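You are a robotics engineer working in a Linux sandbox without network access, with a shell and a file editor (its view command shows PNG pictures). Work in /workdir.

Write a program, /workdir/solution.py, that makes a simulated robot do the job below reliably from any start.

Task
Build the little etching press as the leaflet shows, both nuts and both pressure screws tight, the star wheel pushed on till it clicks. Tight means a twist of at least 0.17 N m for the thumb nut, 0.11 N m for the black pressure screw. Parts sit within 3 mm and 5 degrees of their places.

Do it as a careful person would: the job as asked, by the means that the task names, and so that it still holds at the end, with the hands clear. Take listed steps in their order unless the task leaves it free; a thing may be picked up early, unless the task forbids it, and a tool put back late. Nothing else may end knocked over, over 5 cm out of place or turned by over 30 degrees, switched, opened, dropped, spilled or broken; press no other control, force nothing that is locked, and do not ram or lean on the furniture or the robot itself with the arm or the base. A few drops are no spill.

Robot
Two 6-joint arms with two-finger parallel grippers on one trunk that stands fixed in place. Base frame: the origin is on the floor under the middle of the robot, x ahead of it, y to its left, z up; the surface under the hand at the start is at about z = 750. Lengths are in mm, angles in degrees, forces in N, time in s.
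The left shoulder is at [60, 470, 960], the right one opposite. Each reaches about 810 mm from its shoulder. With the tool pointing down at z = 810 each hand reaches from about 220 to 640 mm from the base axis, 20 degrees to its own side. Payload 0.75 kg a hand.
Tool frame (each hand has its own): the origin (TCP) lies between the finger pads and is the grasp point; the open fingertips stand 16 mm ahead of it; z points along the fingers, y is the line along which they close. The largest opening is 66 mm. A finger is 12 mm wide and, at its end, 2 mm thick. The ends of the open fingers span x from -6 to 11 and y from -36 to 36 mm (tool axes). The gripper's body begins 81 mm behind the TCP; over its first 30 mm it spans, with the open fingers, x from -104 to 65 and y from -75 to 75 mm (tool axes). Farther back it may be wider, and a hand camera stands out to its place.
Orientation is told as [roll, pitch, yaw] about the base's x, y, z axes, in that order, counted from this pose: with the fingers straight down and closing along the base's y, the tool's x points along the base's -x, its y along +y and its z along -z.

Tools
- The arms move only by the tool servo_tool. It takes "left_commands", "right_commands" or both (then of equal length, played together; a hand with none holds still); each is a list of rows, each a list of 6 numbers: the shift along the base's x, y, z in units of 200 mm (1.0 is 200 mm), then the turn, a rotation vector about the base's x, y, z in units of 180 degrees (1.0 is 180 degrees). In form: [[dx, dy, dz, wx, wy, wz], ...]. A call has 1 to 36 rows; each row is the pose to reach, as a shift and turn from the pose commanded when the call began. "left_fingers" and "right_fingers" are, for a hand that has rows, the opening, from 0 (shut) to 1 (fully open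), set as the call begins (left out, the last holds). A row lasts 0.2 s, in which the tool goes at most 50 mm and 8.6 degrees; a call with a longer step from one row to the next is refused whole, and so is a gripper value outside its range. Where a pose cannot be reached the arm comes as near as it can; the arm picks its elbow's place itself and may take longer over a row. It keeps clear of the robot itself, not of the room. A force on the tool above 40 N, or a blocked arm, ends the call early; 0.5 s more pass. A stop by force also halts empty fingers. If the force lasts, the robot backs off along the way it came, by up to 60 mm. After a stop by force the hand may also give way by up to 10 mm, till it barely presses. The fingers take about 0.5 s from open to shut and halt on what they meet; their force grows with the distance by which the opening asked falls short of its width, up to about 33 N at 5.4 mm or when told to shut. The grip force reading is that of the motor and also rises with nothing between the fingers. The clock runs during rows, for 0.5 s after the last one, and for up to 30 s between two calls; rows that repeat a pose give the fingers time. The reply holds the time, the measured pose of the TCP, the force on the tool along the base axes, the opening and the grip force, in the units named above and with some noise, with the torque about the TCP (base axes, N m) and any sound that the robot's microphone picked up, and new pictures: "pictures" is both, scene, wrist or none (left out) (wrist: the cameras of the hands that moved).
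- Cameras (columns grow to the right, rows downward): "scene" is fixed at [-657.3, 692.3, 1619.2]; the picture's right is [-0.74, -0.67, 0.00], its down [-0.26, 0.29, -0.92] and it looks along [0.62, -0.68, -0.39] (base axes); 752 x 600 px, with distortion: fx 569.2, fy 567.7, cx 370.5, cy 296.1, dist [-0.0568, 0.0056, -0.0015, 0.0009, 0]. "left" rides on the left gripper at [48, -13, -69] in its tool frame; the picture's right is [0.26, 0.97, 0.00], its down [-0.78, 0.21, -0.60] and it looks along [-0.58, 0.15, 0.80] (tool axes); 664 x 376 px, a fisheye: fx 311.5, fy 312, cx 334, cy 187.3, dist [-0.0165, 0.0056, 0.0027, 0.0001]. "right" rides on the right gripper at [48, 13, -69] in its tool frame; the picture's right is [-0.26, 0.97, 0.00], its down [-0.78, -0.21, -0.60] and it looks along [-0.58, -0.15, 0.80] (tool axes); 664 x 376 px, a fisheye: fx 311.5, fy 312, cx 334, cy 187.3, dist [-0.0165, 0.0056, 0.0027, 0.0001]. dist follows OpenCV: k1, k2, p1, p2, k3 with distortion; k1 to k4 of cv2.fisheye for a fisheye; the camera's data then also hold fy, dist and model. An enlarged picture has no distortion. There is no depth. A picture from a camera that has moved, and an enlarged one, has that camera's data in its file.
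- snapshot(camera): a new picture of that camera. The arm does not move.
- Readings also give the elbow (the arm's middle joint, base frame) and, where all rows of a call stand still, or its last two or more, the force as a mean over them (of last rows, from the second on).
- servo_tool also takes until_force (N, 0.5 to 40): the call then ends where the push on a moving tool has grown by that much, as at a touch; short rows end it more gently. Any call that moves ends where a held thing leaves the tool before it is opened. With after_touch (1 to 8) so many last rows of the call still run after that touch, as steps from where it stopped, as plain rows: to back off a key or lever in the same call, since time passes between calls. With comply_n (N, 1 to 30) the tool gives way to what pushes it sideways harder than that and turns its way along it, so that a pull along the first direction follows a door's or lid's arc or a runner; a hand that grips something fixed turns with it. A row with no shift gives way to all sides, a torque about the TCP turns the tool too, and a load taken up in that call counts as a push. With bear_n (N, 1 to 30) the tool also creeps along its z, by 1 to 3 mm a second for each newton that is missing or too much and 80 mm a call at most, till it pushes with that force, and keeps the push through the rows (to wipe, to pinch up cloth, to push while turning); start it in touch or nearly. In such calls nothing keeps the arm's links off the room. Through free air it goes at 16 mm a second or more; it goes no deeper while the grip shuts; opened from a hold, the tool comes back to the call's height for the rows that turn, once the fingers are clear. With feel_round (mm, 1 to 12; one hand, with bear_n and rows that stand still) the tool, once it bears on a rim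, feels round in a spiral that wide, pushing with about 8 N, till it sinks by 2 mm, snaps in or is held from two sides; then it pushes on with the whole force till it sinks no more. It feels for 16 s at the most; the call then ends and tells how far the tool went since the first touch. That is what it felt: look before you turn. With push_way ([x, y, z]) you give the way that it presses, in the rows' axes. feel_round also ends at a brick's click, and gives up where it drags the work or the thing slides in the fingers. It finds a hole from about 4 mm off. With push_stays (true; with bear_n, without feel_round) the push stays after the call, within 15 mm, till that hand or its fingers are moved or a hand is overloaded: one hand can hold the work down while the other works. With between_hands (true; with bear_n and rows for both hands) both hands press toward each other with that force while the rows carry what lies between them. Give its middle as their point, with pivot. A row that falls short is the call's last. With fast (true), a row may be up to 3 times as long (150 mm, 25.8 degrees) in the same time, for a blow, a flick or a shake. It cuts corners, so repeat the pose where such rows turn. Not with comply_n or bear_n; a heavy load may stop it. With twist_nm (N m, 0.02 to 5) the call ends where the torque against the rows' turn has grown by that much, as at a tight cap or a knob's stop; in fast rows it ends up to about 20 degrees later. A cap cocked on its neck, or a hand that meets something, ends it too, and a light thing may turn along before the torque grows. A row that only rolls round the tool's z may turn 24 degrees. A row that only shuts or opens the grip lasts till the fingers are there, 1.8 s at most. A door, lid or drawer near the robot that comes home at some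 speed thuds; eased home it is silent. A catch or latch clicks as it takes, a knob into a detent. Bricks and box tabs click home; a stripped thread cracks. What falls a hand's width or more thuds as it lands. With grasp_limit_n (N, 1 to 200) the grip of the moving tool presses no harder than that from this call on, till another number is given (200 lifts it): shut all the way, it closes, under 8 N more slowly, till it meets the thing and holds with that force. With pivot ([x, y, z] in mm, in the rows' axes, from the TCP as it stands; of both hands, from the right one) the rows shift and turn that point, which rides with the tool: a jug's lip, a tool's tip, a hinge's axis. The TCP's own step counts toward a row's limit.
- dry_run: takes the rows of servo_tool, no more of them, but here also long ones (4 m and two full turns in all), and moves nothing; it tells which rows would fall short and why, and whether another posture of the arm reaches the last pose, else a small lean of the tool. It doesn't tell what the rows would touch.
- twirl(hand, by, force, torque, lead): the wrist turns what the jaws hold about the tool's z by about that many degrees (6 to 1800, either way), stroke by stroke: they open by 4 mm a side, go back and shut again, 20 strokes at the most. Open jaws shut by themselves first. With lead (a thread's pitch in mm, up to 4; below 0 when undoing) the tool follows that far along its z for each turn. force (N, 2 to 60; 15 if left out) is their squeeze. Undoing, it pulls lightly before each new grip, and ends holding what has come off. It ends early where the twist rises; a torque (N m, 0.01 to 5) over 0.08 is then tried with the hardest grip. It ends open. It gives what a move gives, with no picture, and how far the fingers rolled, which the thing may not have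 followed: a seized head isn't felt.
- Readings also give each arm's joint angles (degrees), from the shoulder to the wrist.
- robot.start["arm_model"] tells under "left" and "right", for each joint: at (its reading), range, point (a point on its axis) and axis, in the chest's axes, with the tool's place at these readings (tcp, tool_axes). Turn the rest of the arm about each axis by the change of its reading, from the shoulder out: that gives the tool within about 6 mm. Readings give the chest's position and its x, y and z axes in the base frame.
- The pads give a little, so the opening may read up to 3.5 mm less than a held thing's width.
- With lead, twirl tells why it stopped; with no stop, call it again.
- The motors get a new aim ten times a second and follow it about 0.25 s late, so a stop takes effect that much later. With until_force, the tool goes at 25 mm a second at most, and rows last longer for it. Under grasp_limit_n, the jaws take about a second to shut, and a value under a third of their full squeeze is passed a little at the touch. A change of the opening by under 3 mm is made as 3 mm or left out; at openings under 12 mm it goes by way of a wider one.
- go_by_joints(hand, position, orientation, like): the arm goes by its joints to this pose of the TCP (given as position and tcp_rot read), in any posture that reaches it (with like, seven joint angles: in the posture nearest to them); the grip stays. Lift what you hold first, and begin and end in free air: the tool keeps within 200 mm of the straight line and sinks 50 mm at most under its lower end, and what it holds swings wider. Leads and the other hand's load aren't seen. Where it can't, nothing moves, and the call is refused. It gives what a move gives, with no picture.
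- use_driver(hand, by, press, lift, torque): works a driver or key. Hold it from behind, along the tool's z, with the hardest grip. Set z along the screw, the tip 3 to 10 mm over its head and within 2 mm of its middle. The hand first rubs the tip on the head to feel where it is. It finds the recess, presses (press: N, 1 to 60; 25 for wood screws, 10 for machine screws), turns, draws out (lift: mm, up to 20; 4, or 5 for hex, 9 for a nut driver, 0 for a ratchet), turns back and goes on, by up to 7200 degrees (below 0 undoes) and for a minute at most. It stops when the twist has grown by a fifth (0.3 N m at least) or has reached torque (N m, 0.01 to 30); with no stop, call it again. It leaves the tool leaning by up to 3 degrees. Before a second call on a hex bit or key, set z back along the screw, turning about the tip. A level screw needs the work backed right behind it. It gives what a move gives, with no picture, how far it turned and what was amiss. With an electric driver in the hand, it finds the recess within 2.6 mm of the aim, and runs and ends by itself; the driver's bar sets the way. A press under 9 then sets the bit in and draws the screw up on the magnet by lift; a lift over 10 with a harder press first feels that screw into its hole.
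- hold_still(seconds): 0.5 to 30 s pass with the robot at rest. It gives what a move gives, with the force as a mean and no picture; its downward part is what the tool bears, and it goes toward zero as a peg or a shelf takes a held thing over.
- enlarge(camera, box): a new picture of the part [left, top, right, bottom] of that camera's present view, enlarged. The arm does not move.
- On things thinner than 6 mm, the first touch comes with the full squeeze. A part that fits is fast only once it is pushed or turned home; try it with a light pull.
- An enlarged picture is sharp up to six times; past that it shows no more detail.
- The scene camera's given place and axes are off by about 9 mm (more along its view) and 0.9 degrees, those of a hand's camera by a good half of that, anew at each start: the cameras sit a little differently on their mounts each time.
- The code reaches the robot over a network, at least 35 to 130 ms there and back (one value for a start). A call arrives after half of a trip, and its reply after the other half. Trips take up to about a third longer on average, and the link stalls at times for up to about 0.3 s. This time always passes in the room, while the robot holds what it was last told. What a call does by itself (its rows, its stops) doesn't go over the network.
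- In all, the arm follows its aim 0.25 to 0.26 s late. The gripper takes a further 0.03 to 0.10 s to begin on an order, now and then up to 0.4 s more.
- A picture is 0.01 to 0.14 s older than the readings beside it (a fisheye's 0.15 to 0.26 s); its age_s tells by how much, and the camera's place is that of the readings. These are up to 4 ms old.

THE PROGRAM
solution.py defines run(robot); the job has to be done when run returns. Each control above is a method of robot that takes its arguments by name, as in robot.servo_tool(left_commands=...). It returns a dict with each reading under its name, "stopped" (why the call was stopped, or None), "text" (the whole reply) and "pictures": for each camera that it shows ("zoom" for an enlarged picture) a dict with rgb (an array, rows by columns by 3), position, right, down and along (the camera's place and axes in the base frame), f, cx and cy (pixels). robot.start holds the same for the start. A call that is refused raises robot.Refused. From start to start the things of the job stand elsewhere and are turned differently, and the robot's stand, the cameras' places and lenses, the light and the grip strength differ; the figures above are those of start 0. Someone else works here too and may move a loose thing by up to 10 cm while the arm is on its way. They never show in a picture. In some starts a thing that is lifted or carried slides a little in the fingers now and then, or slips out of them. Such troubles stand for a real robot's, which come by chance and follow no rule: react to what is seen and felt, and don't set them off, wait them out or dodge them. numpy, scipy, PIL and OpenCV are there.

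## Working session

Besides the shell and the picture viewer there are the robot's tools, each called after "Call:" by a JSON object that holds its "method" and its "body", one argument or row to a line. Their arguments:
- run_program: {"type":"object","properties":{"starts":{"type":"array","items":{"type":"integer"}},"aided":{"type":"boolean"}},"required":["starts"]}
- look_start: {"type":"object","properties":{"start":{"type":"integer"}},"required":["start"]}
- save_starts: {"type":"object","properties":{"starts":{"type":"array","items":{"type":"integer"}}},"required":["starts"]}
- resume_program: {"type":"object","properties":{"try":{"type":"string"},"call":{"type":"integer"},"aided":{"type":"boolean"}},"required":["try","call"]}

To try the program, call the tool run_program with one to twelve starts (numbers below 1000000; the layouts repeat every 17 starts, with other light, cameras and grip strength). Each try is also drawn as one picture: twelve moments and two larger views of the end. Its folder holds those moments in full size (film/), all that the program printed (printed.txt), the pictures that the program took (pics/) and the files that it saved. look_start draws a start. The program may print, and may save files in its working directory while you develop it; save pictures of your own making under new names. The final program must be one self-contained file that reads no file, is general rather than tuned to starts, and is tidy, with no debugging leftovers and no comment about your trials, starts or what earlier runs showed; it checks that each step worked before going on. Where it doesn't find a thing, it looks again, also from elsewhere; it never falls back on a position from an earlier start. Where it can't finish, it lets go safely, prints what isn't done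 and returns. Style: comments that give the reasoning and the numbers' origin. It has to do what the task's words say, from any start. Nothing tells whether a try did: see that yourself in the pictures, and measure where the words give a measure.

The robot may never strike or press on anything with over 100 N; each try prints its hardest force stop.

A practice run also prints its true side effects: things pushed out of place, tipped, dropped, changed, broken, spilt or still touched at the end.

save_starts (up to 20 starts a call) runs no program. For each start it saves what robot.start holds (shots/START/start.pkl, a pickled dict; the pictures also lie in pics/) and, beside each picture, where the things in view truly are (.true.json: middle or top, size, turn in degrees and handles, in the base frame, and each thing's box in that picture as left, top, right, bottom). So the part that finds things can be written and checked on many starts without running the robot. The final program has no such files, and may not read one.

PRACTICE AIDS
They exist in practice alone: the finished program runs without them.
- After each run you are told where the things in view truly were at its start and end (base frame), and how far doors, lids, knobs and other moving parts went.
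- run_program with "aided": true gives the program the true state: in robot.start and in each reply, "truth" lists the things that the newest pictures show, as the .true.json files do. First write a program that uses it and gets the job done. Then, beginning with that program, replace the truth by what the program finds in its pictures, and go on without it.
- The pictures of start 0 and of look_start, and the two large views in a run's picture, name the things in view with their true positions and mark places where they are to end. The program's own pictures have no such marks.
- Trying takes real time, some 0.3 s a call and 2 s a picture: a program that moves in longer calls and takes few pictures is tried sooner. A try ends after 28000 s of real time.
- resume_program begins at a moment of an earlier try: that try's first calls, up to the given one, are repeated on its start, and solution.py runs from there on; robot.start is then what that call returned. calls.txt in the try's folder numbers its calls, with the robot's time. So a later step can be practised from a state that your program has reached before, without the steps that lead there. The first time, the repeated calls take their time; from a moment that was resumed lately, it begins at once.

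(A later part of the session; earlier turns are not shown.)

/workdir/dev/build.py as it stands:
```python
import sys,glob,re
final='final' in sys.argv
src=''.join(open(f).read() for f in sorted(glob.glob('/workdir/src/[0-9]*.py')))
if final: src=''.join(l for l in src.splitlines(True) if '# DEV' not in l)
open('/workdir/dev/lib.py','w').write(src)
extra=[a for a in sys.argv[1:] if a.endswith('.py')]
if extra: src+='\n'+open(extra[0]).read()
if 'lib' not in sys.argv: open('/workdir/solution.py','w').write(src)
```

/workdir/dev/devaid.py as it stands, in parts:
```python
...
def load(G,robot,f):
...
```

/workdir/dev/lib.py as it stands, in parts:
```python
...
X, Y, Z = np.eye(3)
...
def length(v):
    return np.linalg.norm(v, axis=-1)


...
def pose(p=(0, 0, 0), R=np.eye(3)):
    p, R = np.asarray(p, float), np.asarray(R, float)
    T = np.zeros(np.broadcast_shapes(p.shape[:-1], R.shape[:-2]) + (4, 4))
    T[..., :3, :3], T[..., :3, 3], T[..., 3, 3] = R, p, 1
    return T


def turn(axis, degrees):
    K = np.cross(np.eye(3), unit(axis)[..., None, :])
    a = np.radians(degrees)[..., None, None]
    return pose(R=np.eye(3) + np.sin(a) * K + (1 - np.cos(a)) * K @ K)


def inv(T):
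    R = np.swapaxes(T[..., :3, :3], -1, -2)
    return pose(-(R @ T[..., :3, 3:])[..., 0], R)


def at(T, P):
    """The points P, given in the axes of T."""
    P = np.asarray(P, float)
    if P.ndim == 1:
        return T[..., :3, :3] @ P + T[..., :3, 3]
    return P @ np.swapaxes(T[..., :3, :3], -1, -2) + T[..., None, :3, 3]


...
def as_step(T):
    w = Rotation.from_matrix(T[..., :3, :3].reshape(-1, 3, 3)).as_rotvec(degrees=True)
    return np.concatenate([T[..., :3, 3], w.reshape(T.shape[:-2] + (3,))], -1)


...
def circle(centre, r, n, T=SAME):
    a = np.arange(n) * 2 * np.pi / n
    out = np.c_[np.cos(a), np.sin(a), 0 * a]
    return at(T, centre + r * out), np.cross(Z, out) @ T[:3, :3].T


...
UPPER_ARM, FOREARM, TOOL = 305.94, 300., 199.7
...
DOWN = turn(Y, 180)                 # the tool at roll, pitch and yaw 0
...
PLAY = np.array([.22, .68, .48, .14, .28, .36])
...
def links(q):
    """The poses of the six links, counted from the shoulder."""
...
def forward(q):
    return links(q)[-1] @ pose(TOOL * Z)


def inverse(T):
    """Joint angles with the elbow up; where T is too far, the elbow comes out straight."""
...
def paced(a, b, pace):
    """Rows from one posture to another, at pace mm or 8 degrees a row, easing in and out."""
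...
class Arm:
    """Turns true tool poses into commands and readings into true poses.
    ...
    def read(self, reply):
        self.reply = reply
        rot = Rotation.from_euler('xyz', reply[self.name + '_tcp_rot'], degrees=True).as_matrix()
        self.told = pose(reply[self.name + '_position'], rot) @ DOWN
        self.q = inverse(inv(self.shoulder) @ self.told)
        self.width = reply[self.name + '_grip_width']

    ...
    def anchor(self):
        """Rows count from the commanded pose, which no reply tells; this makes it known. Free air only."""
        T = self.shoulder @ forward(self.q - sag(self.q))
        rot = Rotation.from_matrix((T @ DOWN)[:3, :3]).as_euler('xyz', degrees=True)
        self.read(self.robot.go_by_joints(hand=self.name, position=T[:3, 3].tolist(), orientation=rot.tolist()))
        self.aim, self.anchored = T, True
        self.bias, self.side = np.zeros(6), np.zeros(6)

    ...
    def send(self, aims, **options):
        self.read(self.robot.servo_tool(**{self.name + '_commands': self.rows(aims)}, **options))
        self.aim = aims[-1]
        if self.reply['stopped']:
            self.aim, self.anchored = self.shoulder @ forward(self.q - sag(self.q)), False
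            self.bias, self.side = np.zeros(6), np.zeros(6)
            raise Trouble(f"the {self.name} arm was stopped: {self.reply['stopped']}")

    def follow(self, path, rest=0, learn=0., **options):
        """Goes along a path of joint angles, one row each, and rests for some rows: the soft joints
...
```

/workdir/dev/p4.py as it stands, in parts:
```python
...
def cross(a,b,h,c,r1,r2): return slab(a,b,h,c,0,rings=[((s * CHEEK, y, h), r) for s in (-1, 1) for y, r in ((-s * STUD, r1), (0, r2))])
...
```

```bash
cd /workdir/dev; cat > plot.py <<'E'
import numpy as np,cv2
COL=[(200,0,0),(0,0,220),(0,150,0),(150,0,150),(0,140,200),(0,0,0)]
def panel(series,W=600,H=200,title='',xs=None,dots=False):
    I=np.full((H,W,3),255,np.uint8)
    lo=min(np.min(s) for s in series);hi=max(np.max(s) for s in series);d=(hi-lo) or 1
    for k,s in enumerate(series):
        x=np.arange(len(s)) if xs is None else np.asarray(xs[k])
        x0,x1=(0,len(s)-1) if xs is None else (min(np.min(a) for a in xs),max(np.max(a) for a in xs))
        P=np.c_[40+(x-x0)/max(x1-x0,1e-9)*(W-50),H-10-(np.asarray(s)-lo)/d*(H-25)].astype(np.int32)
        if not dots: cv2.polylines(I,[P],False,COL[k%6],1,cv2.LINE_AA)
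        for p in P: cv2.circle(I,tuple(int(v) for v in p),2,COL[k%6],-1)
    cv2.putText(I,'%.2f'%hi,(0,20),0,.4,(0,0,0));cv2.putText(I,'%.2f'%lo,(0,H-5),0,.4,(0,0,0));cv2.putText(I,title,(60,12),0,.45,(0,0,0))
    return I
def show(P,cols,out='/tmp/a.png'):
    P=list(P)+[np.full_like(P[0],255)]*(-len(P)%cols)
    cv2.imwrite(out,np.vstack([np.hstack(P[i:i+cols]) for i in range(0,len(P),cols)]))
E
cat > pl2.py <<'E'
import pickle,numpy as np
from plot import *
L=pickle.load(open('../runs/017_start3/play.pkl','rb'))
P=[]
for j in range(6):
  for name,S in L[:2]:
    u=np.array([s[0] for s in S]);q=np.array([s[1] for s in S])
    P.append(panel([u[:,j],q[:,j]],750,200,'j%d u blue, q red'%(j+1)))
show(P,2)
E
python pl2.py
```

```text
(no output)
```

View /tmp/a.png

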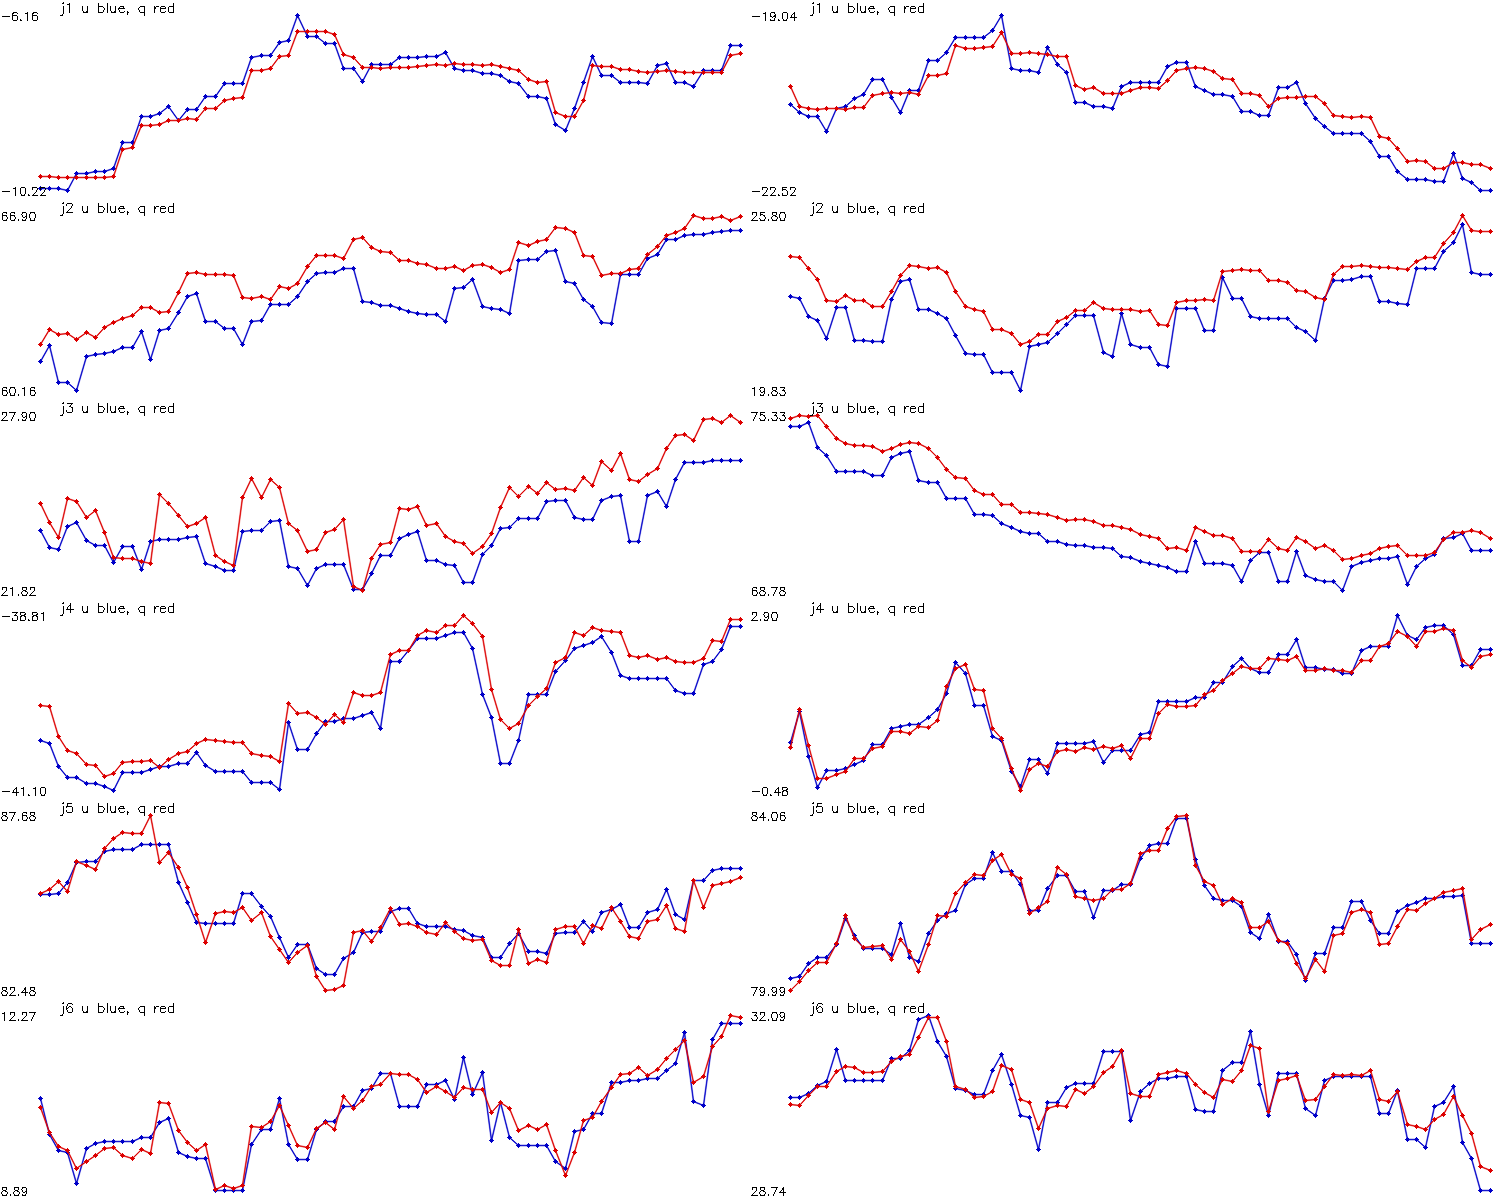

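```bash
cd /workdir/dev; cat > pl3.py <<'E'
import pickle,numpy as np
np.set_printoptions(precision=2,suppress=True,linewidth=200)
from lib import *
L=pickle.load(open('../runs/017_start3/play.pkl','rb'))
name,S=L[0]
u=np.array([s[0] for s in S]);q=np.array([s[1] for s in S]);ja=np.array([s[2] for s in S]);h=np.array([s[4] for s in S])
qj=np.c_[-ja[:,0],ja[:,1]+11.15,ja[:,3]-11.07,-ja[:,4],ja[:,5]-.1,-ja[:,6]]
for k in range(1,50):
    print(k,h[k],'du',u[k]-u[k-1],'dq',qj[k]-qj[k-1],'q-u',qj[k]-u[k],'t %.2f'%(S[k][3]-S[k-1][3]))
E
python pl3.py
```

```text
1 0 du [ 0.    0.6  -0.6  -0.04  0.   -0.71] dq [ 0.   0.6 -0.7  0.   0.2 -0.4] q-u [0.28 0.59 0.93 0.49 0.18 0.15] t 1.30
2 0 du [ 0.   -1.4  -0.08 -0.3   0.04 -0.3 ] dq [ 0.   0.  -0.9 -0.4  0.3 -0.5] q-u [ 0.28  1.99  0.11  0.39  0.44 -0.05] t 1.40
3 0 du [-0.04  0.    0.8  -0.15  0.3  -0.04] dq [ 0.  -0.2  1.7 -0.1 -0.4  0. ] q-u [ 0.32  1.79  1.01  0.44 -0.26 -0.01] t 1.30
4 0 du [ 0.38 -0.3   0.15  0.    0.6  -0.6 ] dq [ 0.   0.  -0.5 -0.1  1.1 -0.5] q-u [-0.06  2.09  0.36  0.34  0.24  0.09] t 1.40
5 0 du [ 0.    1.3  -0.64 -0.08  0.04  0.68] dq [ 0.   0.   0.  -0.2 -0.4  0.4] q-u [-0.06  0.79  1.    0.22 -0.2  -0.2 ] t 1.30
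6 0 du [ 0.04  0.08 -0.15  0.    0.    0.08] dq [ 0.   0.  -0.1  0.   0.1  0. ] q-u [-0.1   0.71  1.05  0.22 -0.1  -0.28] t 1.40
7 0 du [ 0.    0.04  0.   -0.04  0.3   0.04] dq [ 0.   0.4 -0.7 -0.1  0.5  0.2] q-u [-0.1   1.07  0.35  0.16  0.1  -0.12] t 1.30
8 0 du [ 0.08  0.08 -0.6  -0.04  0.04  0.  ] dq [ 0.   0.1 -0.8  0.   0.3  0. ] q-u [-0.18  1.09  0.15  0.2   0.36 -0.12] t 1.40
9 0 du [0.6  0.15 0.56 0.23 0.   0.  ] dq [ 0.7  0.2  0.   0.1  0.1 -0.1] q-u [-0.08  1.14 -0.41  0.07  0.46 -0.22] t 1.30
10 1 du [0. 0. 0. 0. 0. 0.] dq [0.  0.  0.1 0.1 0.  0. ] q-u [-0.08  1.14 -0.31  0.17  0.46 -0.22] t 4.60
11 0 du [ 0.6   0.6  -0.82  0.    0.15  0.08] dq [ 0.5  0.3  0.   0.  -0.1  0.1] q-u [-0.18  0.84  0.51  0.17  0.21 -0.2 ] t 1.30
12 0 du [ 0.   -1.08  0.99  0.04  0.    0.  ] dq [ 0.   0.  -0.1  0.   0.6  0. ] q-u [-0.18  1.92 -0.59  0.13  0.81 -0.2 ] t 1.40
13 0 du [0.08 1.14 0.04 0.04 0.   0.3 ] dq [ 0.   0.   2.1  0.  -1.2  0.8] q-u [-0.26  0.79  1.47  0.09 -0.39  0.3 ] t 1.30
14 0 du [0.15 0.08 0.   0.   0.   0.08] dq [ 0.1  0.  -0.2  0.   0.2  0. ] q-u [-0.31  0.71  1.27  0.09 -0.19  0.22] t 1.40
15 0 du [-0.32  0.6   0.    0.04 -1.1  -0.67] dq [ 0.   0.7 -0.6  0.1 -0.4 -0.5] q-u [0.01 0.81 0.67 0.15 0.51 0.39] t 1.30
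16 0 du [ 0.26  0.6   0.08  0.   -0.6  -0.08] dq [ 0.   0.6  0.   0.  -0.8 -0.1] q-u [-0.26  0.81  0.59  0.15  0.31  0.37] t 1.40
17 0 du [ 0.    0.15  0.04  0.15 -0.6  -0.04] dq [ 0.   0.1  0.   0.1 -0.7 -0.2] q-u [-0.26  0.76  0.55  0.1   0.21  0.21] t 1.30
18 0 du [ 0.3  -1.08 -0.95 -0.18 -0.04  0.  ] dq [ 0.3  0.   0.   0.1 -0.8  0. ] q-u [-0.26  1.83  1.5   0.38 -0.55  0.21] t 1.40
19 0 du [ 0.    0.   -0.08 -0.08  0.   -0.6 ] dq [ 0.   0.  -1.3  0.   0.9 -0.8] q-u [-0.26  1.83  0.28  0.46  0.35  0.01] t 1.30
20 0 du [ 0.3  -0.3  -0.15  0.    0.    0.  ] dq [ 0.2  0.  -0.2  0.   0.   0. ] q-u [-0.36  2.13  0.23  0.46  0.35  0.01] t 1.30
21 1 du [0. 0. 0. 0. 0. 0.] dq [ 0.  -0.1 -0.1  0.   0.   0. ] q-u [-0.36  2.03  0.13  0.46  0.35  0.01] t 4.60
22 0 du [ 0.   -0.6   1.35  0.    0.9   0.  ] dq [ 0.  -0.8  2.4 -0.1  0.2  0.1] q-u [-0.36  1.83  1.19  0.36 -0.35  0.11] t 1.30
23 0 du [ 0.6   0.89  0.04 -0.15  0.    0.87] dq [ 0.7 -0.1  0.7 -0.1 -0.4  1.1] q-u [-0.26  0.85  1.85  0.41 -0.75  0.34] t 1.50
24 0 du [ 0.04  0.04  0.    0.   -0.39  0.3 ] dq [ 0.   0.  -0.6  0.   0.2  0. ] q-u [-0.3   0.81  1.25  0.41 -0.16  0.04] t 1.30
25 0 du [ 0.   0.6  0.3  0.  -0.3  0. ] dq [ 0.   0.   0.4  0.  -0.7  0. ] q-u [-0.3   0.21  1.35  0.41 -0.56  0.04] t 1.40
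26 0 du [ 0.3   0.    0.04 -0.08 -0.6   0.6 ] dq [ 0.3  0.5 -0.1 -0.1 -0.4  0.5] q-u [-0.3   0.71  1.21  0.39 -0.36 -0.06] t 1.30
27 0 du [ 0.04  0.   -1.58  0.87 -0.6  -0.89] dq [ 0.   0.  -1.4  0.7 -0.3 -0.5] q-u [-0.34  0.71  1.39  0.22 -0.06  0.33] t 1.40
28 0 du [ 0.6   0.3  -0.08 -0.35  0.37 -0.3 ] dq [ 0.6  0.1 -0.2 -0.1  0.2 -0.4] q-u [-0.34  0.51  1.27  0.47 -0.23  0.23] t 1.30
29 0 du [-0.5  0.6 -0.6  0.   0.   0. ] dq [ 0.   0.6 -0.6  0.   0.2  0. ] q-u [ 0.16  0.51  1.27  0.47 -0.03  0.23] t 1.40
30 0 du [ 0.    0.3   0.59  0.21 -0.72  0.59] dq [ 0.   0.5  0.  -0.1 -0.9  0.4] q-u [ 0.16  0.71  0.68  0.16 -0.21  0.05] t 1.30
31 0 du [-0.15  0.04  0.15  0.15 -0.15  0.15] dq [ 0.   0.   0.6  0.  -0.4  0. ] q-u [ 0.31  0.67  1.13  0.01 -0.46 -0.1 ] t 1.40
32 1 du [0. 0. 0. 0. 0. 0.] dq [-0.1  0.   0.1  0.   0.   0.1] q-u [ 0.21  0.67  1.23  0.01 -0.46 -0.  ] t 4.50
33 0 du [-0.6   0.15  0.    0.04  0.47  0.3 ] dq [-0.5  0.   0.   0.   0.3  0.4] q-u [ 0.31  0.52  1.23 -0.03 -0.63  0.1 ] t 1.40
34 0 du [ 0.    0.   -0.88  0.    0.15  0.  ] dq [ 0.   0.7 -2.1  0.4  1.5 -0.2] q-u [ 0.31  1.22  0.01  0.37  0.72 -0.1 ] t 1.30
35 0 du [-0.3  -1.28  0.    0.04  0.6   0.3 ] dq [-0.3 -0.2  0.3  0.  -0.2  0.3] q-u [ 0.31  2.3   0.31  0.33 -0.08 -0.1 ] t 1.40
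36 0 du [ 0.41 -0.04  0.59  0.04  0.04  0.04] dq [0.  0.  0.5 0.  0.  0.1] q-u [-0.09  2.34  0.22  0.29 -0.12 -0.04] t 1.30
37 0 du [ 0.   -0.08  0.6  -0.2   0.    0.3 ] dq [ 0.  -0.3  0.8  0.   0.2  0.1] q-u [-0.09  2.12  0.42  0.49  0.08 -0.24] t 1.40
38 0 du [0.   0.   0.   0.87 0.6  0.  ] dq [ 0.  -0.1  0.   0.5  0.6  0.2] q-u [-0.09  2.02  0.42  0.12  0.08 -0.04] t 1.30
39 0 du [ 0.15 -0.15  0.6   0.    0.08 -0.64] dq [ 0.  -0.3  1.1  0.  -0.4  0. ] q-u [-0.24  1.87  0.92  0.12 -0.4   0.59] t 1.40
40 0 du [ 0.   -0.08  0.15  0.15  0.    0.  ] dq [0. 0. 0. 0. 0. 0.] q-u [-0.24  1.95  0.77 -0.03 -0.4   0.59] t 1.30
41 0 du [ 0.   -0.08  0.08  0.15 -0.46  0.  ] dq [ 0.   0.   0.   0.2 -0.1 -0.1] q-u [-0.24  2.03  0.69  0.02 -0.05  0.49] t 1.40
42 0 du [ 0.04 -0.04 -0.98  0.   -0.08  0.41] dq [ 0.1 -0.2 -0.4  0.1 -0.2 -0.2] q-u [-0.18  1.87  1.27  0.12 -0.17 -0.12] t 1.30
43 1 du [0. 0. 0. 0. 0. 0.] dq [ 0.  -0.1 -0.1  0.   0.   0. ] q-u [-0.18  1.77  1.17  0.12 -0.17 -0.12] t 4.50
44 0 du [ 0.08 -0.3  -0.15  0.04  0.    0.08] dq [ 0.   0.  -0.3  0.1  0.3  0. ] q-u [-0.26  2.07  1.02  0.18  0.13 -0.2 ] t 1.40
45 0 du [-0.37  1.3  -0.04  0.04 -0.08 -0.37] dq [ 0.   0.  -0.1  0.  -0.4 -0.1] q-u [ 0.1   0.76  0.96  0.14 -0.19  0.07] t 1.30
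46 0 du [-0.04  0.04 -0.6   0.   -0.04  0.82] dq [ 0.   0.  -0.4  0.1  0.   0.1] q-u [ 0.14  0.72  1.16  0.24 -0.15 -0.66] t 1.40
47 0 du [ 0.    0.3   0.   -0.21 -0.15 -0.73] dq [ 0.   0.   0.  -0.1 -0.2  0. ] q-u [ 0.14  0.42  1.16  0.35 -0.2   0.08] t 1.30
48 0 du [-0.08 -1.05  0.99 -0.6  -0.04  0.44] dq [ 0.   0.   0.3 -0.2  0.   0.1] q-u [ 0.22  1.47  0.48  0.75 -0.16 -0.26] t 1.40
49 0 du [ 0.   -0.08  0.3  -0.3  -0.6  -1.32] dq [ 0.   0.   0.3 -0.6 -0.6 -0.5] q-u [ 0.22  1.55  0.48  0.45 -0.16  0.56] t 1.30
```

```bash
cd /workdir/dev; cat > pl4.py <<'E'
import pickle,numpy as np,itertools
np.set_printoptions(precision=2,suppress=True,linewidth=200)
from lib import *
D=[]
for r in ('017_start3','017_start21'):
  for name,S in pickle.load(open(f'../runs/{r}/play.pkl','rb')):
    S=[s for s in S if not s[4]]
    u=np.array([s[0] for s in S]);q=np.array([s[1] for s in S]);ja=np.array([s[2] for s in S]);s=-1 if name=='left' else 1
    qj=np.c_[s*ja[:,0],ja[:,1]+11.15,ja[:,3]-11.07,s*ja[:,4],ja[:,5]-.1,s*ja[:,6]]
    D.append((u,qj,q))
pickle.dump(D,open('pl.pkl','wb'))
# regress the residual of the nominal play model on things
for u,q,_ in D:
    p=u[0].copy();x=[]
    for k in range(len(u)):
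        p=np.clip(p,u[k]-PLAY,u[k]+PLAY);x.append(p)
    e=q-np.array(x);e=(e-e[6:].mean(0))[6:];du=np.diff(u,axis=0)[5:]
    print('sd',e.std(0),'autocorr',np.array([np.corrcoef(e[1:,j],e[:-1,j])[0,1] for j in range(6)]))
    print('   corr e3 with e',np.corrcoef(e.T)[2],' with du',np.array([np.corrcoef(e[:,2],du[:,j])[0,1] for j in range(6)]))
    c=as_step(inv(forward(q[6:]))@forward(q[6:]-e));W=at(forward(q[6:]),-TOOL*Z)-at(forward(q[6:]-e),-TOOL*Z)
    print('   cart sd',c.std(0),'wrist',W.std(0))
E
python pl4.py
```

```text
sd [0.08 0.25 0.68 0.11 0.43 0.27] autocorr [0.73 0.69 0.63 0.37 0.4  0.62]
   corr e3 with e [-0.08 -0.72  1.   -0.15 -0.58  0.48]  with du [-0.09  0.25  0.16  0.01 -0.04  0.13]
   cart sd [1.8  1.56 1.93 0.13 0.42 0.32] wrist [0.56 0.82 2.45]
sd [0.11 0.15 0.2  0.12 0.28 0.2 ] autocorr [0.59 0.61 0.66 0.3  0.5  0.42]
   corr e3 with e [ 0.14  0.02  1.   -0.15 -0.48  0.27]  with du [-0.05  0.    0.08  0.16 -0.17  0.08]
   cart sd [0.86 0.85 1.53 0.19 0.27 0.22] wrist [0.74 0.7  1.51]
sd [0.08 0.38 0.74 0.13 0.5  0.35] autocorr [0.66 0.63 0.41 0.34 0.49 0.55]
   corr e3 with e [-0.16 -0.56  1.    0.24 -0.69 -0.51]  with du [ 0.26  0.06  0.22 -0.17  0.1  -0.04]
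   cart sd [1.23 2.71 2.84 0.16 0.41 0.46] wrist [1.03 0.85 3.55]
sd [0.09 0.14 0.15 0.13 0.29 0.23] autocorr [0.54 0.5  0.36 0.01 0.62 0.66]
   corr e3 with e [ 0.06 -0.27  1.   -0.03 -0.34 -0.16]  with du [0.2  0.14 0.11 0.15 0.14 0.17]
   cart sd [1.06 0.68 1.12 0.19 0.29 0.22] wrist [0.58 0.67 1.12]
sd [0.1  0.2  0.45 0.15 0.35 0.23] autocorr [0.54 0.52 0.34 0.3  0.15 0.55]
   corr e3 with e [ 0.3  -0.35  1.   -0.07 -0.46  0.33]  with du [-0.28  0.11  0.32 -0.03  0.23 -0.03]
   cart sd [1.59 1.91 1.97 0.15 0.41 0.33] wrist [0.62 0.93 2.49]
sd [0.11 0.12 0.16 0.15 0.27 0.15] autocorr [0.63 0.53 0.48 0.37 0.54 0.41]
   corr e3 with e [-0.06 -0.26  1.    0.06 -0.23 -0.03]  with du [-0.    0.07 -0.03  0.1   0.02  0.03]
   cart sd [0.99 0.97 1.07 0.17 0.24 0.17] wrist [0.68 0.72 1.01]
sd [0.08 0.19 0.53 0.14 0.33 0.2 ] autocorr [0.65 0.44 0.66 0.45 0.34 0.52]
   corr e3 with e [ 0.4  -0.56  1.    0.07 -0.35 -0.45]  with du [0.06 0.14 0.35 0.06 0.31 0.09]
   cart sd [1.5  1.5  2.1  0.16 0.4  0.27] wrist [0.45 0.76 2.32]
sd [0.1  0.14 0.15 0.13 0.25 0.15] autocorr [0.48 0.59 0.49 0.11 0.4  0.47]
   corr e3 with e [ 0.14 -0.23  1.    0.02 -0.45  0.01]  with du [-0.14 -0.09  0.   -0.09 -0.09 -0.15]
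   cart sd [0.86 0.76 1.15 0.15 0.24 0.16] wrist [0.62 0.72 1.13]
```

```bash
cd /workdir/dev; cat > pl5.py <<'E'
import pickle,numpy as np,itertools
np.set_printoptions(precision=2,suppress=True,linewidth=200)
from lib import *
D=pickle.load(open('pl.pkl','rb'))
def jac(q):
    L=links(q);p=forward(q)[:3,3];J=np.zeros((6,6))
    for j,a in enumerate((2,1,1,2,1,2)):
        ax=L[j][:3,a];J[:3,j]=np.cross(ax,p-L[j][:3,3])/1000;J[3:,j]=ax
    return J
Js=[[jac(x) for x in u] for u,_,_ in D]
W=np.arange(0,1.,.03)
def playfit(c,q):
    p=np.repeat(c[:1],len(W),0);X=[]
    for k in range(len(c)):
        p=np.clip(p,c[k]-W[:,None],c[k]+W[:,None]);X.append(p)
    e=(q[:,None]-np.array(X))[6:];s=e.std(0);return s.min(0),W[s.argmin(0)]
def sim(i,lam,w,tp,tr,N):
    u=D[i][0];c=u[0].copy();C=[]
    for k in range(len(u)):
        J=Js[i][k]*np.r_[1,1,1,w,w,w][:,None];G=J.T@np.linalg.inv(J@J.T+lam**2*np.eye(6))
        for it in range(N):
            e=Js[i][k]@np.radians(u[k]-c)
            if length(e[:3])<tp*1e-3 and length(e[3:])<np.radians(tr): break
            c=c+np.degrees(G@(e*np.r_[1,1,1,w,w,w]))
        C.append(c)
    return np.array(C)
R=[]
for lam,w,tp,tr in itertools.product([.01,.03,.05,.1,.2],[.1,.3,1],[.3,.5,1,1.5,2],[.1,.3,.57,1]):
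    s=np.array([playfit(sim(i,lam,w,tp,tr,100),D[i][1])[0] for i in (0,1,2,4)])
    R.append((s.mean(),lam,w,tp,tr,s.mean(0)))
for r in sorted(R,key=lambda r:r[0])[:12]: print(r)
print('none',np.array([playfit(D[i][0],D[i][1])[0] for i in (0,1,2,4)]).mean(0))
E
time python pl5.py
```

```text
(np.float64(0.2225380125000277), 0.01, 0.1, 1.5, 0.3, array([0.07, 0.22, 0.43, 0.12, 0.3 , 0.19]))
(np.float64(0.2225471708512808), 0.01, 0.3, 0.5, 0.57, array([0.07, 0.22, 0.43, 0.12, 0.3 , 0.19]))
(np.float64(0.2225471708512808), 0.01, 0.3, 0.5, 1, array([0.07, 0.22, 0.43, 0.12, 0.3 , 0.19]))
(np.float64(0.2226447668845025), 0.01, 0.3, 0.3, 0.1, array([0.07, 0.22, 0.43, 0.12, 0.3 , 0.19]))
(np.float64(0.2226447668845025), 0.01, 0.3, 0.3, 0.3, array([0.07, 0.22, 0.43, 0.12, 0.3 , 0.19]))
(np.float64(0.2226447668845025), 0.01, 0.3, 0.3, 0.57, array([0.07, 0.22, 0.43, 0.12, 0.3 , 0.19]))
(np.float64(0.2226447668845025), 0.01, 0.3, 0.3, 1, array([0.07, 0.22, 0.43, 0.12, 0.3 , 0.19]))
(np.float64(0.2226447668845025), 0.01, 0.3, 0.5, 0.1, array([0.07, 0.22, 0.43, 0.12, 0.3 , 0.19]))
(np.float64(0.2226447668845025), 0.01, 0.3, 0.5, 0.3, array([0.07, 0.22, 0.43, 0.12, 0.3 , 0.19]))
(np.float64(0.22268051454506424), 0.01, 1, 0.5, 0.57, array([0.07, 0.22, 0.43, 0.12, 0.3 , 0.19]))
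(np.float64(0.22268051454506424), 0.01, 1, 0.5, 1, array([0.07, 0.22, 0.43, 0.12, 0.3 , 0.19]))
(np.float64(0.22273423019176106), 0.01, 0.3, 1, 0.1, array([0.07, 0.22, 0.43, 0.12, 0.3 , 0.19]))
none [0.07 0.22 0.44 0.12 0.3  0.2 ]
real	0m5.755s
user	0m5.939s
sys	0m0.087s
```

```bash
cd /workdir/dev; cat > x_noise.py <<'E'
def run(robot):
    rng=np.random.default_rng(1);L={}
    a=Arm(robot,'right');a.anchor()
    q0=np.array([10,58,16,0,85,10.]);a.follow(paced(a.q,q0,40),rest=4)
    def rec(tag):
        j=a.reply['right_joint angles'];L.setdefault(tag,[]).append((inverse(inv(a.shoulder)@a.aim),np.array([j[0],j[1]+11.15,j[3]-11.07,j[4],j[5]-.1,j[6]]),a.reply['t'],a.reply['text']))
    for k in range(15): a.send(a.aim[None]);rec('zero1')
    for k in range(15): a.send(np.array([a.aim]*4));rec('zero4')
    for k in range(15): a.send((pose((0,0,.02*(-1)**k))@a.aim)[None]);rec('tiny1')
    for k in range(15): a.send((pose((0,0,.3*(-1)**k))@a.aim)[None]);rec('z.3')
    for k in range(15): a.send((a.aim@turn(Z,.6*(-1)**k))[None]);rec('roll1')
    for k in range(15): a.send(np.array([a.aim@turn(Z,.6*(-1)**k)]*4));rec('roll4')
    for k in range(15): a.send((a.aim@turn(Z,.1*(-1)**k))[None]);rec('roll.1')
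    for k in range(15): a.send(np.array([a.aim@turn(Z,.6*(-1)**k)]*4),until_force=30);rec('roll4uf')
    for k in range(20):
        u=inverse(inv(a.shoulder)@a.aim)+[0,.1,0,0,0,0];a.send(np.array([a.shoulder@forward(u)]*2));rec('j2')
    for k in range(20):
        u=inverse(inv(a.shoulder)@a.aim)+[0,0,.1,0,0,0];a.send(np.array([a.shoulder@forward(u)]*2));rec('j3')
    for k in range(20):
        u=inverse(inv(a.shoulder)@a.aim)+[0,0,0,0,.1,0];a.send(np.array([a.shoulder@forward(u)]*2));rec('j5')
    for k in range(8):
        T=a.aim;rot=Rotation.from_matrix((T@DOWN)[:3,:3]).as_euler('xyz',degrees=True)
        a.read(robot.go_by_joints(hand='right',position=T[:3,3].tolist(),orientation=rot.tolist()));rec('gbj')
    pickle.dump(L,open('noise.pkl','wb'))
E
python build.py x_noise.py
```

```text
(no output)
```

Call:
{"method": "run_program", "body": {
  "starts": [3]
}}

```text
start 3: the program ran to its end; ended at 186 s after 190 calls; force stops 0; side effects: none; picture: runs/018_start3/film.png
truly, at the start (base frame, mm): short bearing block middle [386.0, 51.0, 766.0], turned -38.0 degrees; tall bearing block middle [402.0, -533.0, 763.0], turned -4.0 degrees; guide roller middle [380.0, 190.0, 775.0], turned -90.0 degrees; short bearing block middle [303.0, 241.0, 766.0], turned 135.0 degrees; tall bearing block middle [262.0, -461.0, 773.0], turned -70.0 degrees; guide roller middle [380.0, 255.0, 775.0], turned -90.0 degrees; lower roller middle [385.0, 100.0, 782.0], turned -90.0 degrees; long-shafted roller middle [385.0, -300.0, 782.0], turned -90.0 degrees; little press bed middle [510.0, 180.0, 773.0], turned -90.0 degrees; felt pad middle [285.0, -100.0, 772.0], turned -90.0 degrees; crosshead middle [400.0, -395.0, 773.0], turned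 -90.0 degrees; thumb nut middle [242.0, -226.0, 767.0], turned 60.0 degrees; thumb nut middle [291.0, -191.0, 767.0], turned -103.0 degrees; black pressure screw middle [414.0, -487.0, 775.0], turned 117.0 degrees; black pressure screw middle [536.0, -251.0, 775.0], turned -16.0 degrees; little star wheel middle [583.0, -411.0, 771.0], turned 7.0 degrees
truly, at the end (base frame, mm): short bearing block middle [386.0, 51.0, 766.0], turned -38.0 degrees; tall bearing block middle [402.0, -533.0, 763.0], turned -4.0 degrees; guide roller middle [380.0, 190.0, 775.0], turned -90.0 degrees; short bearing block middle [303.0, 241.0, 766.0], turned 135.0 degrees; tall bearing block middle [262.0, -461.0, 773.0], turned -70.0 degrees; guide roller middle [380.0, 255.0, 775.0], turned -90.0 degrees; lower roller middle [385.0, 100.0, 782.0], turned -90.0 degrees; long-shafted roller middle [385.0, -300.0, 782.0], turned -90.0 degrees; little press bed middle [510.0, 180.0, 773.0], turned -90.0 degrees; felt pad middle [285.0, -100.0, 772.0], turned -90.0 degrees; crosshead middle [400.0, -395.0, 773.0], turned -90.0 degrees; thumb nut middle [242.0, -226.0, 767.0], turned 60.0 degrees; thumb nut middle [291.0, -191.0, 767.0], turned -103.0 degrees; black pressure screw middle [414.0, -487.0, 775.0], turned 117.0 degrees; black pressure screw middle [536.0, -251.0, 775.0], turned -16.0 degrees; little star wheel middle [583.0, -411.0, 771.0], turned 7.0 degrees
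```

```bash
cd /workdir/dev; cat > pl6.py <<'E'
import pickle,numpy as np
np.set_printoptions(precision=1,suppress=True,linewidth=220)
L=pickle.load(open('../runs/018_start3/noise.pkl','rb'))
q0=L['zero1'][0][1]
for k,S in L.items():
    q=np.array([s[1] for s in S])-q0;print(k,'dt %.2f'%((S[-1][2]-S[0][2])/(len(S)-1)))
    for j in (0,1,2,4,5): print('   ',j+1,' '.join('%4.1f'%v for v in q[:,j]))
print(L['roll4'][3][3])
E
python pl6.py
```

```text
zero1 dt 0.75
    1  0.0  0.0  0.0  0.0  0.0  0.0  0.0  0.0  0.0 -0.1 -0.1 -0.1 -0.1 -0.1 -0.1
    2  0.0  0.0  0.0  0.0  0.0  0.0  0.0  0.0  0.0  0.0  0.1  0.1  0.1  0.1  0.1
    3  0.0  0.0 -0.1 -0.1 -0.1 -0.1 -0.1 -0.1 -0.1 -0.1 -0.1 -0.2 -0.2 -0.2 -0.2
    5  0.0  0.0  0.0  0.0  0.0  0.0  0.0  0.0  0.0  0.0  0.0  0.0  0.0  0.0  0.0
    6  0.0  0.0  0.0  0.0  0.0  0.0  0.0  0.0  0.0 -0.1 -0.1 -0.1 -0.1 -0.1 -0.1
zero4 dt 1.35
    1 -0.1 -0.1 -0.1 -0.1 -0.1 -0.1 -0.1 -0.1 -0.1 -0.1 -0.1 -0.1 -0.1 -0.1 -0.1
    2  0.1  0.1  0.1  0.1  0.1  0.1  0.1  0.2  0.2  0.2  0.2  0.2  0.2  0.2  0.2
    3 -0.2 -0.2 -0.2 -0.2 -0.2 -0.2 -0.2 -0.3 -0.3 -0.3 -0.3 -0.3 -0.3 -0.3 -0.3
    5  0.0  0.0  0.0 -0.1 -0.1 -0.1 -0.1 -0.1 -0.1 -0.1 -0.1 -0.1 -0.1 -0.1 -0.1
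    6 -0.1 -0.1 -0.1 -0.1 -0.1 -0.1 -0.1 -0.1 -0.1 -0.1 -0.1 -0.1 -0.1 -0.1 -0.1
tiny1 dt 0.75
    1 -0.1 -0.1 -0.1 -0.1 -0.1 -0.1 -0.1 -0.1 -0.1 -0.1 -0.1 -0.1 -0.1 -0.1 -0.1
    2  0.2  0.2  0.2  0.2  0.2  0.2  0.2  0.2  0.2  0.2  0.2  0.3  0.3  0.3  0.3
    3 -0.3 -0.3 -0.3 -0.3 -0.3 -0.3 -0.3 -0.3 -0.3 -0.3 -0.3 -0.3 -0.3 -0.3 -0.3
    5 -0.1 -0.1 -0.1 -0.1 -0.1 -0.1 -0.1 -0.1 -0.1 -0.1 -0.1 -0.1 -0.1 -0.1 -0.1
    6 -0.1 -0.1 -0.1 -0.1 -0.1 -0.1 -0.1 -0.1 -0.1 -0.1 -0.1 -0.1 -0.1 -0.1 -0.1
z.3 dt 0.75
    1 -0.2 -0.2 -0.2 -0.2 -0.2 -0.2 -0.2 -0.2 -0.2 -0.2 -0.2 -0.2 -0.2 -0.2 -0.2
    2  0.3  0.3  0.2  0.2  0.3  0.3  0.3  0.3  0.3  0.3  0.3  0.3  0.3  0.3  0.3
    3 -0.3 -0.3 -0.2 -0.3 -0.3 -0.3 -0.4 -0.4 -0.4 -0.4 -0.4 -0.4 -0.5 -0.5 -0.5
    5 -0.1 -0.1  0.0  0.1  0.1  0.1  0.1  0.1  0.1  0.1  0.1  0.1  0.1  0.1  0.1
    6 -0.1 -0.1 -0.2 -0.2 -0.2 -0.2 -0.2 -0.2 -0.2 -0.2 -0.2 -0.2 -0.2 -0.2 -0.2
roll1 dt 0.78
    1 -0.2 -0.2 -0.2 -0.2 -0.2 -0.2 -0.2 -0.2 -0.2 -0.2 -0.2 -0.2 -0.2 -0.2 -0.2
    2  0.4  0.4  0.3  0.3  0.4  0.3  0.3  0.2  0.2  0.2  0.2  0.2  0.2  0.2  0.2
    3  0.6  0.8 -0.3  0.0  1.6  1.7  1.7  1.8  1.8  1.8  1.8  1.7  1.7  1.7  1.6
    5 -0.8 -0.9  0.2 -0.3 -1.4 -1.5 -1.5 -1.3 -1.3 -1.4 -1.3 -1.2 -1.2 -1.2 -1.2
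    6  0.0  0.0  0.3  0.0  0.2  0.2  0.2  0.2  0.2  0.2  0.2  0.2  0.2  0.2  0.2
roll4 dt 1.35
    1 -0.2 -0.2 -0.2 -0.2 -0.2 -0.2 -0.2 -0.2 -0.2 -0.2 -0.2 -0.2 -0.2 -0.2 -0.2
    2  0.1  0.1  0.1  0.6  0.6  0.6  0.6  0.5  0.5  0.5  0.5  0.5  0.5  0.5  0.5
    3  0.9  0.3 -0.4 -1.1  0.6  0.7  0.6  0.3  0.2  0.2  0.1  0.1  0.0  0.0  0.0
    5 -0.6 -0.1  0.2  0.6 -0.9 -0.5 -0.5 -0.2 -0.2 -0.2 -0.2 -0.2 -0.2  0.0  0.0
    6  0.8  0.6  1.0  0.8  0.8  0.8  0.8  0.8  0.8  0.8  0.8  0.8  0.8  0.8  0.8
roll.1 dt 0.76
    1 -0.2 -0.2 -0.2 -0.2 -0.2 -0.2 -0.2 -0.2 -0.2 -0.2 -0.2 -0.2 -0.2 -0.2 -0.2
    2  0.5  0.5  0.5  0.6  0.6  0.7  0.7  0.7  0.7  0.7  0.7  0.7  0.7  0.7  0.7
    3 -0.1 -0.1 -1.2 -1.6 -1.6 -1.6 -1.2 -1.2 -1.2 -1.2 -1.2 -1.1 -1.1 -1.1 -1.1
    5  0.0  0.0  0.6  0.7  0.7  0.7  0.5  0.5  0.5  0.5  0.5  0.4  0.4  0.4  0.4
    6  0.8  0.8  1.0  1.0  1.0  1.0  1.0  1.0  1.0  1.0  1.0  1.0  1.0  1.0  1.0
roll4uf dt 1.35
    1 -0.2 -0.2 -0.2 -0.2 -0.2 -0.2 -0.2 -0.2 -0.2 -0.2 -0.2 -0.2 -0.2 -0.2 -0.2
    2  0.7  0.7  0.7  0.7  0.7  0.6  0.6  0.6  0.6  0.6  0.6  0.7  0.7  0.7  0.7
    3  0.3  0.3  0.4  0.3  0.3 -0.9  0.5 -0.7 -0.7  0.9  0.9 -1.6 -1.3 -1.3 -1.3
    5 -0.6 -0.1 -0.3 -0.3 -0.6  0.2 -0.7  0.4  0.2 -1.0 -1.0  0.8  0.4  0.4  0.4
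    6  1.3  1.3  1.6  1.3  1.6  1.3  1.6  1.3  1.6  1.3  1.5  1.2  1.5  1.2  1.5
j2 dt 0.95
    1 -0.2 -0.2 -0.2 -0.2 -0.2 -0.2 -0.2 -0.2 -0.2 -0.2 -0.2 -0.2 -0.2 -0.2 -0.2 -0.2 -0.2 -0.2 -0.2 -0.2
    2  0.7  0.8  0.8  0.8  0.7  0.8  0.8  0.7  0.8  0.8  0.8  0.7  0.8  0.8  0.8  1.6  1.6  1.6  1.7  2.0
    3 -1.0 -0.4 -0.4  0.0  0.6  0.4  0.9  0.1  0.9  0.9  1.5  1.0  0.9  0.9  1.4 -0.1 -0.2 -0.2  0.7  0.0
    5  0.2 -0.2 -0.3 -0.6 -0.5 -0.7 -1.1 -0.1 -0.9 -1.0 -1.4 -0.6 -0.8 -0.8 -1.4  0.0 -0.1 -0.2 -0.6 -0.1
    6  1.5  1.5  1.5  1.5  1.5  1.5  1.5  1.5  1.5  1.5  1.5  1.5  1.5  1.5  1.5  1.5  1.5  1.5  1.5  1.5
j3 dt 0.96
    1 -0.2 -0.2 -0.2 -0.2 -0.2 -0.2 -0.2 -0.2 -0.2 -0.2 -0.2 -0.2 -0.2 -0.2 -0.2 -0.2 -0.2 -0.2 -0.2 -0.2
    2  2.0  2.1  2.1  2.0  2.1  2.1  2.1  2.0  2.1  2.1  2.0  2.0  2.1  2.1  2.1  2.1  2.1  2.1  2.3  2.4
    3 -0.1  0.9  0.9  1.2  1.2  1.2  1.6  1.0  1.0  1.7  1.4  1.4  1.3  2.1  3.2  3.0  3.0  3.0  1.1  1.0
    5  0.0 -0.8 -0.8 -0.4 -0.5 -0.6 -1.1 -0.1 -0.4 -0.8  0.0  0.0 -0.3 -0.9 -1.1 -0.8 -1.0 -1.2  0.6  0.4
    6  1.5  1.5  1.5  1.5  1.5  1.5  1.5  1.5  1.5  1.5  1.5  1.5  1.5  1.5  1.5  1.5  1.5  1.5  1.5  1.5
j5 dt 0.98
    1 -0.2 -0.2 -0.2 -0.2 -0.2 -0.2 -0.2 -0.2 -0.2 -0.2 -0.2 -0.2 -0.2 -0.2 -0.2 -0.2 -0.2 -0.2 -0.2 -0.2
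    2  2.4  2.4  2.4  2.4  2.3  2.3  2.3  2.3  2.3  2.3  2.3  2.3  2.3  2.3  2.3  2.3  2.3  2.3  2.3  2.2
    3  1.0  2.0  2.7  2.7  3.1  2.6  1.9  1.9  1.9  2.0  2.0  2.0  2.0  2.0  2.0  2.0  2.0  2.0  1.9  1.4
    5  0.4 -0.1 -0.5 -0.5 -0.2  0.3  0.8  0.5  0.5  0.7  0.7  0.7  0.8  0.8  1.0  1.0  1.2  1.2  1.6  2.3
    6  1.5  1.5  1.5  1.5  1.5  1.5  1.5  1.5  1.5  1.5  1.5  1.5  1.5  1.5  1.5  1.5  1.5  1.5  1.5  1.5
gbj dt 0.76
    1 -0.2 -0.2 -0.2 -0.2 -0.2 -0.2 -0.2 -0.2
    2  2.3  2.3  2.3  2.3  2.3  2.3  2.3  2.3
    3  1.3  1.3  1.3  1.3  1.3  1.3  1.3  1.3
    5  2.1  2.1  2.1  2.1  2.1  2.1  2.1  2.1
    6  1.5  1.5  1.5  1.5  1.5  1.5  1.5  1.5
t: 75.4
left_position: [338.4, 102.7, 986.8]
left_tcp_rot: [0.9, 0.8, -0.2]
left_wrist_force: [0.8, 0.1, -0.1]
left_mean force: [-0.09, 0.19, -0.22]
left_wrist_torque: [-0.01, -0.04, -0.02]
left_grip_width: 65.9
left_grasp_force: 0.1
left_joint angles: [52.8, 21.8, 0.0, 73.9, 0.1, 85.5, 52.6]
left_elbow: [160.9, 337.0, 1216.1]
right_position: [672.1, -363.5, 1020.6]
right_tcp_rot: [4.3, -20.9, -1.6]
right_wrist_force: [1.3, 0.1, 1.1]
right_mean force: [-3.6, -0.4, -0.26]
right_wrist_torque: [-0.06, 0.12, -0.07]
right_grip_width: 65.9
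right_grasp_force: 0.1
right_joint angles: [9.8, 47.8, 0.0, 25.0, 0.2, 86.0, 10.6]
right_elbow: [317.9, -424.9, 1118.2]
right joints allow a turn about the tool's z of: [160.0, -180.0]
chest position: [-0.2, -0.1, 960.1]
chest axes: [[1.0, 0.0, 0.0], [0.0, 1.0, 0.0], [0.0, 0.0, 1.0]]
```

```bash
cd /workdir/dev; cat > x_noise.py <<'E'
def run(robot):
    rng=np.random.default_rng(1);L={}
    a=Arm(robot,'right');a.anchor()
    q0=np.array([10,58,18,0,85,10.])
    def rec(tag):
        j=a.reply['right_joint angles'];L.setdefault(tag,[]).append((inverse(inv(a.shoulder)@a.aim),np.array([j[0],j[1]+11.15,j[3]-11.07,j[4],j[5]-.1,j[6]]),a.reply['t'],a.reply['text']))
    def home(): a.follow(paced(a.q,q0,40),rest=4)
    for tag,d,n,o in (('x-.2',(-.2,0,0),2,{}),('x-1',(-1,0,0),2,{}),('y.5',(0,.5,0),2,{}),('z+1',(0,0,1),2,{}),('z+1b',(0,0,1),2,dict(comply_n=30)),('z+1f',(0,0,1),2,dict(fast=True))):
        home()
        for k in range(20): a.send(np.array([pose(d)@a.aim]*n),**o);rec(tag)
    for tag,d in (('roll.2',[0,0,0,0,0,.2]),('roll2',[0,0,0,0,0,2]),('j1',[.1,0,0,0,0,0]),('j4',[0,0,0,.2,0,0])):
        home()
        for k in range(20):
            u=inverse(inv(a.shoulder)@a.aim)+d;a.send(np.array([a.shoulder@forward(u)]*2));rec(tag)
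    home()
    for k in range(20):
        u=inverse(inv(a.shoulder)@a.aim)+[0,0,0,0,0,2*(-1)**k];T=a.shoulder@forward(u);rot=Rotation.from_matrix((T@DOWN)[:3,:3]).as_euler('xyz',degrees=True)
        a.read(robot.go_by_joints(hand='right',position=T[:3,3].tolist(),orientation=rot.tolist()));a.aim=T;rec('gbj')
    pickle.dump(L,open('noise.pkl','wb'))
E
python build.py x_noise.py
cat > pl6.py <<'E'
import pickle,numpy as np,sys
np.set_printoptions(precision=1,suppress=True,linewidth=220)
L=pickle.load(open(f'../runs/{sys.argv[1]}/noise.pkl','rb'))
for k,S in L.items():
    q=np.array([s[1]-s[0] for s in S]);print(k,'dt %.2f'%((S[-1][2]-S[0][2])/(len(S)-1)),'du',S[-1][0]-S[0][0])
    for j in range(6): print('   ',j+1,' '.join('%4.1f'%v for v in q[:,j]))
E
```

```text
(no output)
```

Call:
{"method": "run_program", "body": {
  "starts": [3]
}}

```text
start 3: the program ran to its end; ended at 229 s after 232 calls; force stops 0; side effects: none; picture: runs/019_start3/film.png
truly, at the start (base frame, mm): short bearing block middle [386.0, 51.0, 766.0], turned -38.0 degrees; tall bearing block middle [402.0, -533.0, 763.0], turned -4.0 degrees; guide roller middle [380.0, 190.0, 775.0], turned -90.0 degrees; short bearing block middle [303.0, 241.0, 766.0], turned 135.0 degrees; tall bearing block middle [262.0, -461.0, 773.0], turned -70.0 degrees; guide roller middle [380.0, 255.0, 775.0], turned -90.0 degrees; lower roller middle [385.0, 100.0, 782.0], turned -90.0 degrees; long-shafted roller middle [385.0, -300.0, 782.0], turned -90.0 degrees; little press bed middle [510.0, 180.0, 773.0], turned -90.0 degrees; felt pad middle [285.0, -100.0, 772.0], turned -90.0 degrees; crosshead middle [400.0, -395.0, 773.0], turned -90.0 degrees; thumb nut middle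 [242.0, -226.0, 767.0], turned 60.0 degrees; thumb nut middle [291.0, -191.0, 767.0], turned -103.0 degrees; black pressure screw middle [414.0, -487.0, 775.0], turned 117.0 degrees; black pressure screw middle [536.0, -251.0, 775.0], turned -16.0 degrees; little star wheel middle [583.0, -411.0, 771.0], turned 7.0 degrees
truly, at the end (base frame, mm): short bearing block middle [386.0, 51.0, 766.0], turned -38.0 degrees; tall bearing block middle [402.0, -533.0, 763.0], turned -4.0 degrees; guide roller middle [380.0, 190.0, 775.0], turned -90.0 degrees; short bearing block middle [303.0, 241.0, 766.0], turned 135.0 degrees; tall bearing block middle [262.0, -461.0, 773.0], turned -70.0 degrees; guide roller middle [380.0, 255.0, 775.0], turned -90.0 degrees; lower roller middle [385.0, 100.0, 782.0], turned -90.0 degrees; long-shafted roller middle [385.0, -300.0, 782.0], turned -90.0 degrees; little press bed middle [510.0, 180.0, 773.0], turned -90.0 degrees; felt pad middle [285.0, -100.0, 772.0], turned -90.0 degrees; crosshead middle [400.0, -395.0, 773.0], turned -90.0 degrees; thumb nut middle [242.0, -226.0, 767.0], turned 60.0 degrees; thumb nut middle [291.0, -191.0, 767.0], turned -103.0 degrees; black pressure screw middle [414.0, -487.0, 775.0], turned 117.0 degrees; black pressure screw middle [536.0, -251.0, 775.0], turned -16.0 degrees; little star wheel middle [583.0, -411.0, 771.0], turned 7.0 degrees
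```

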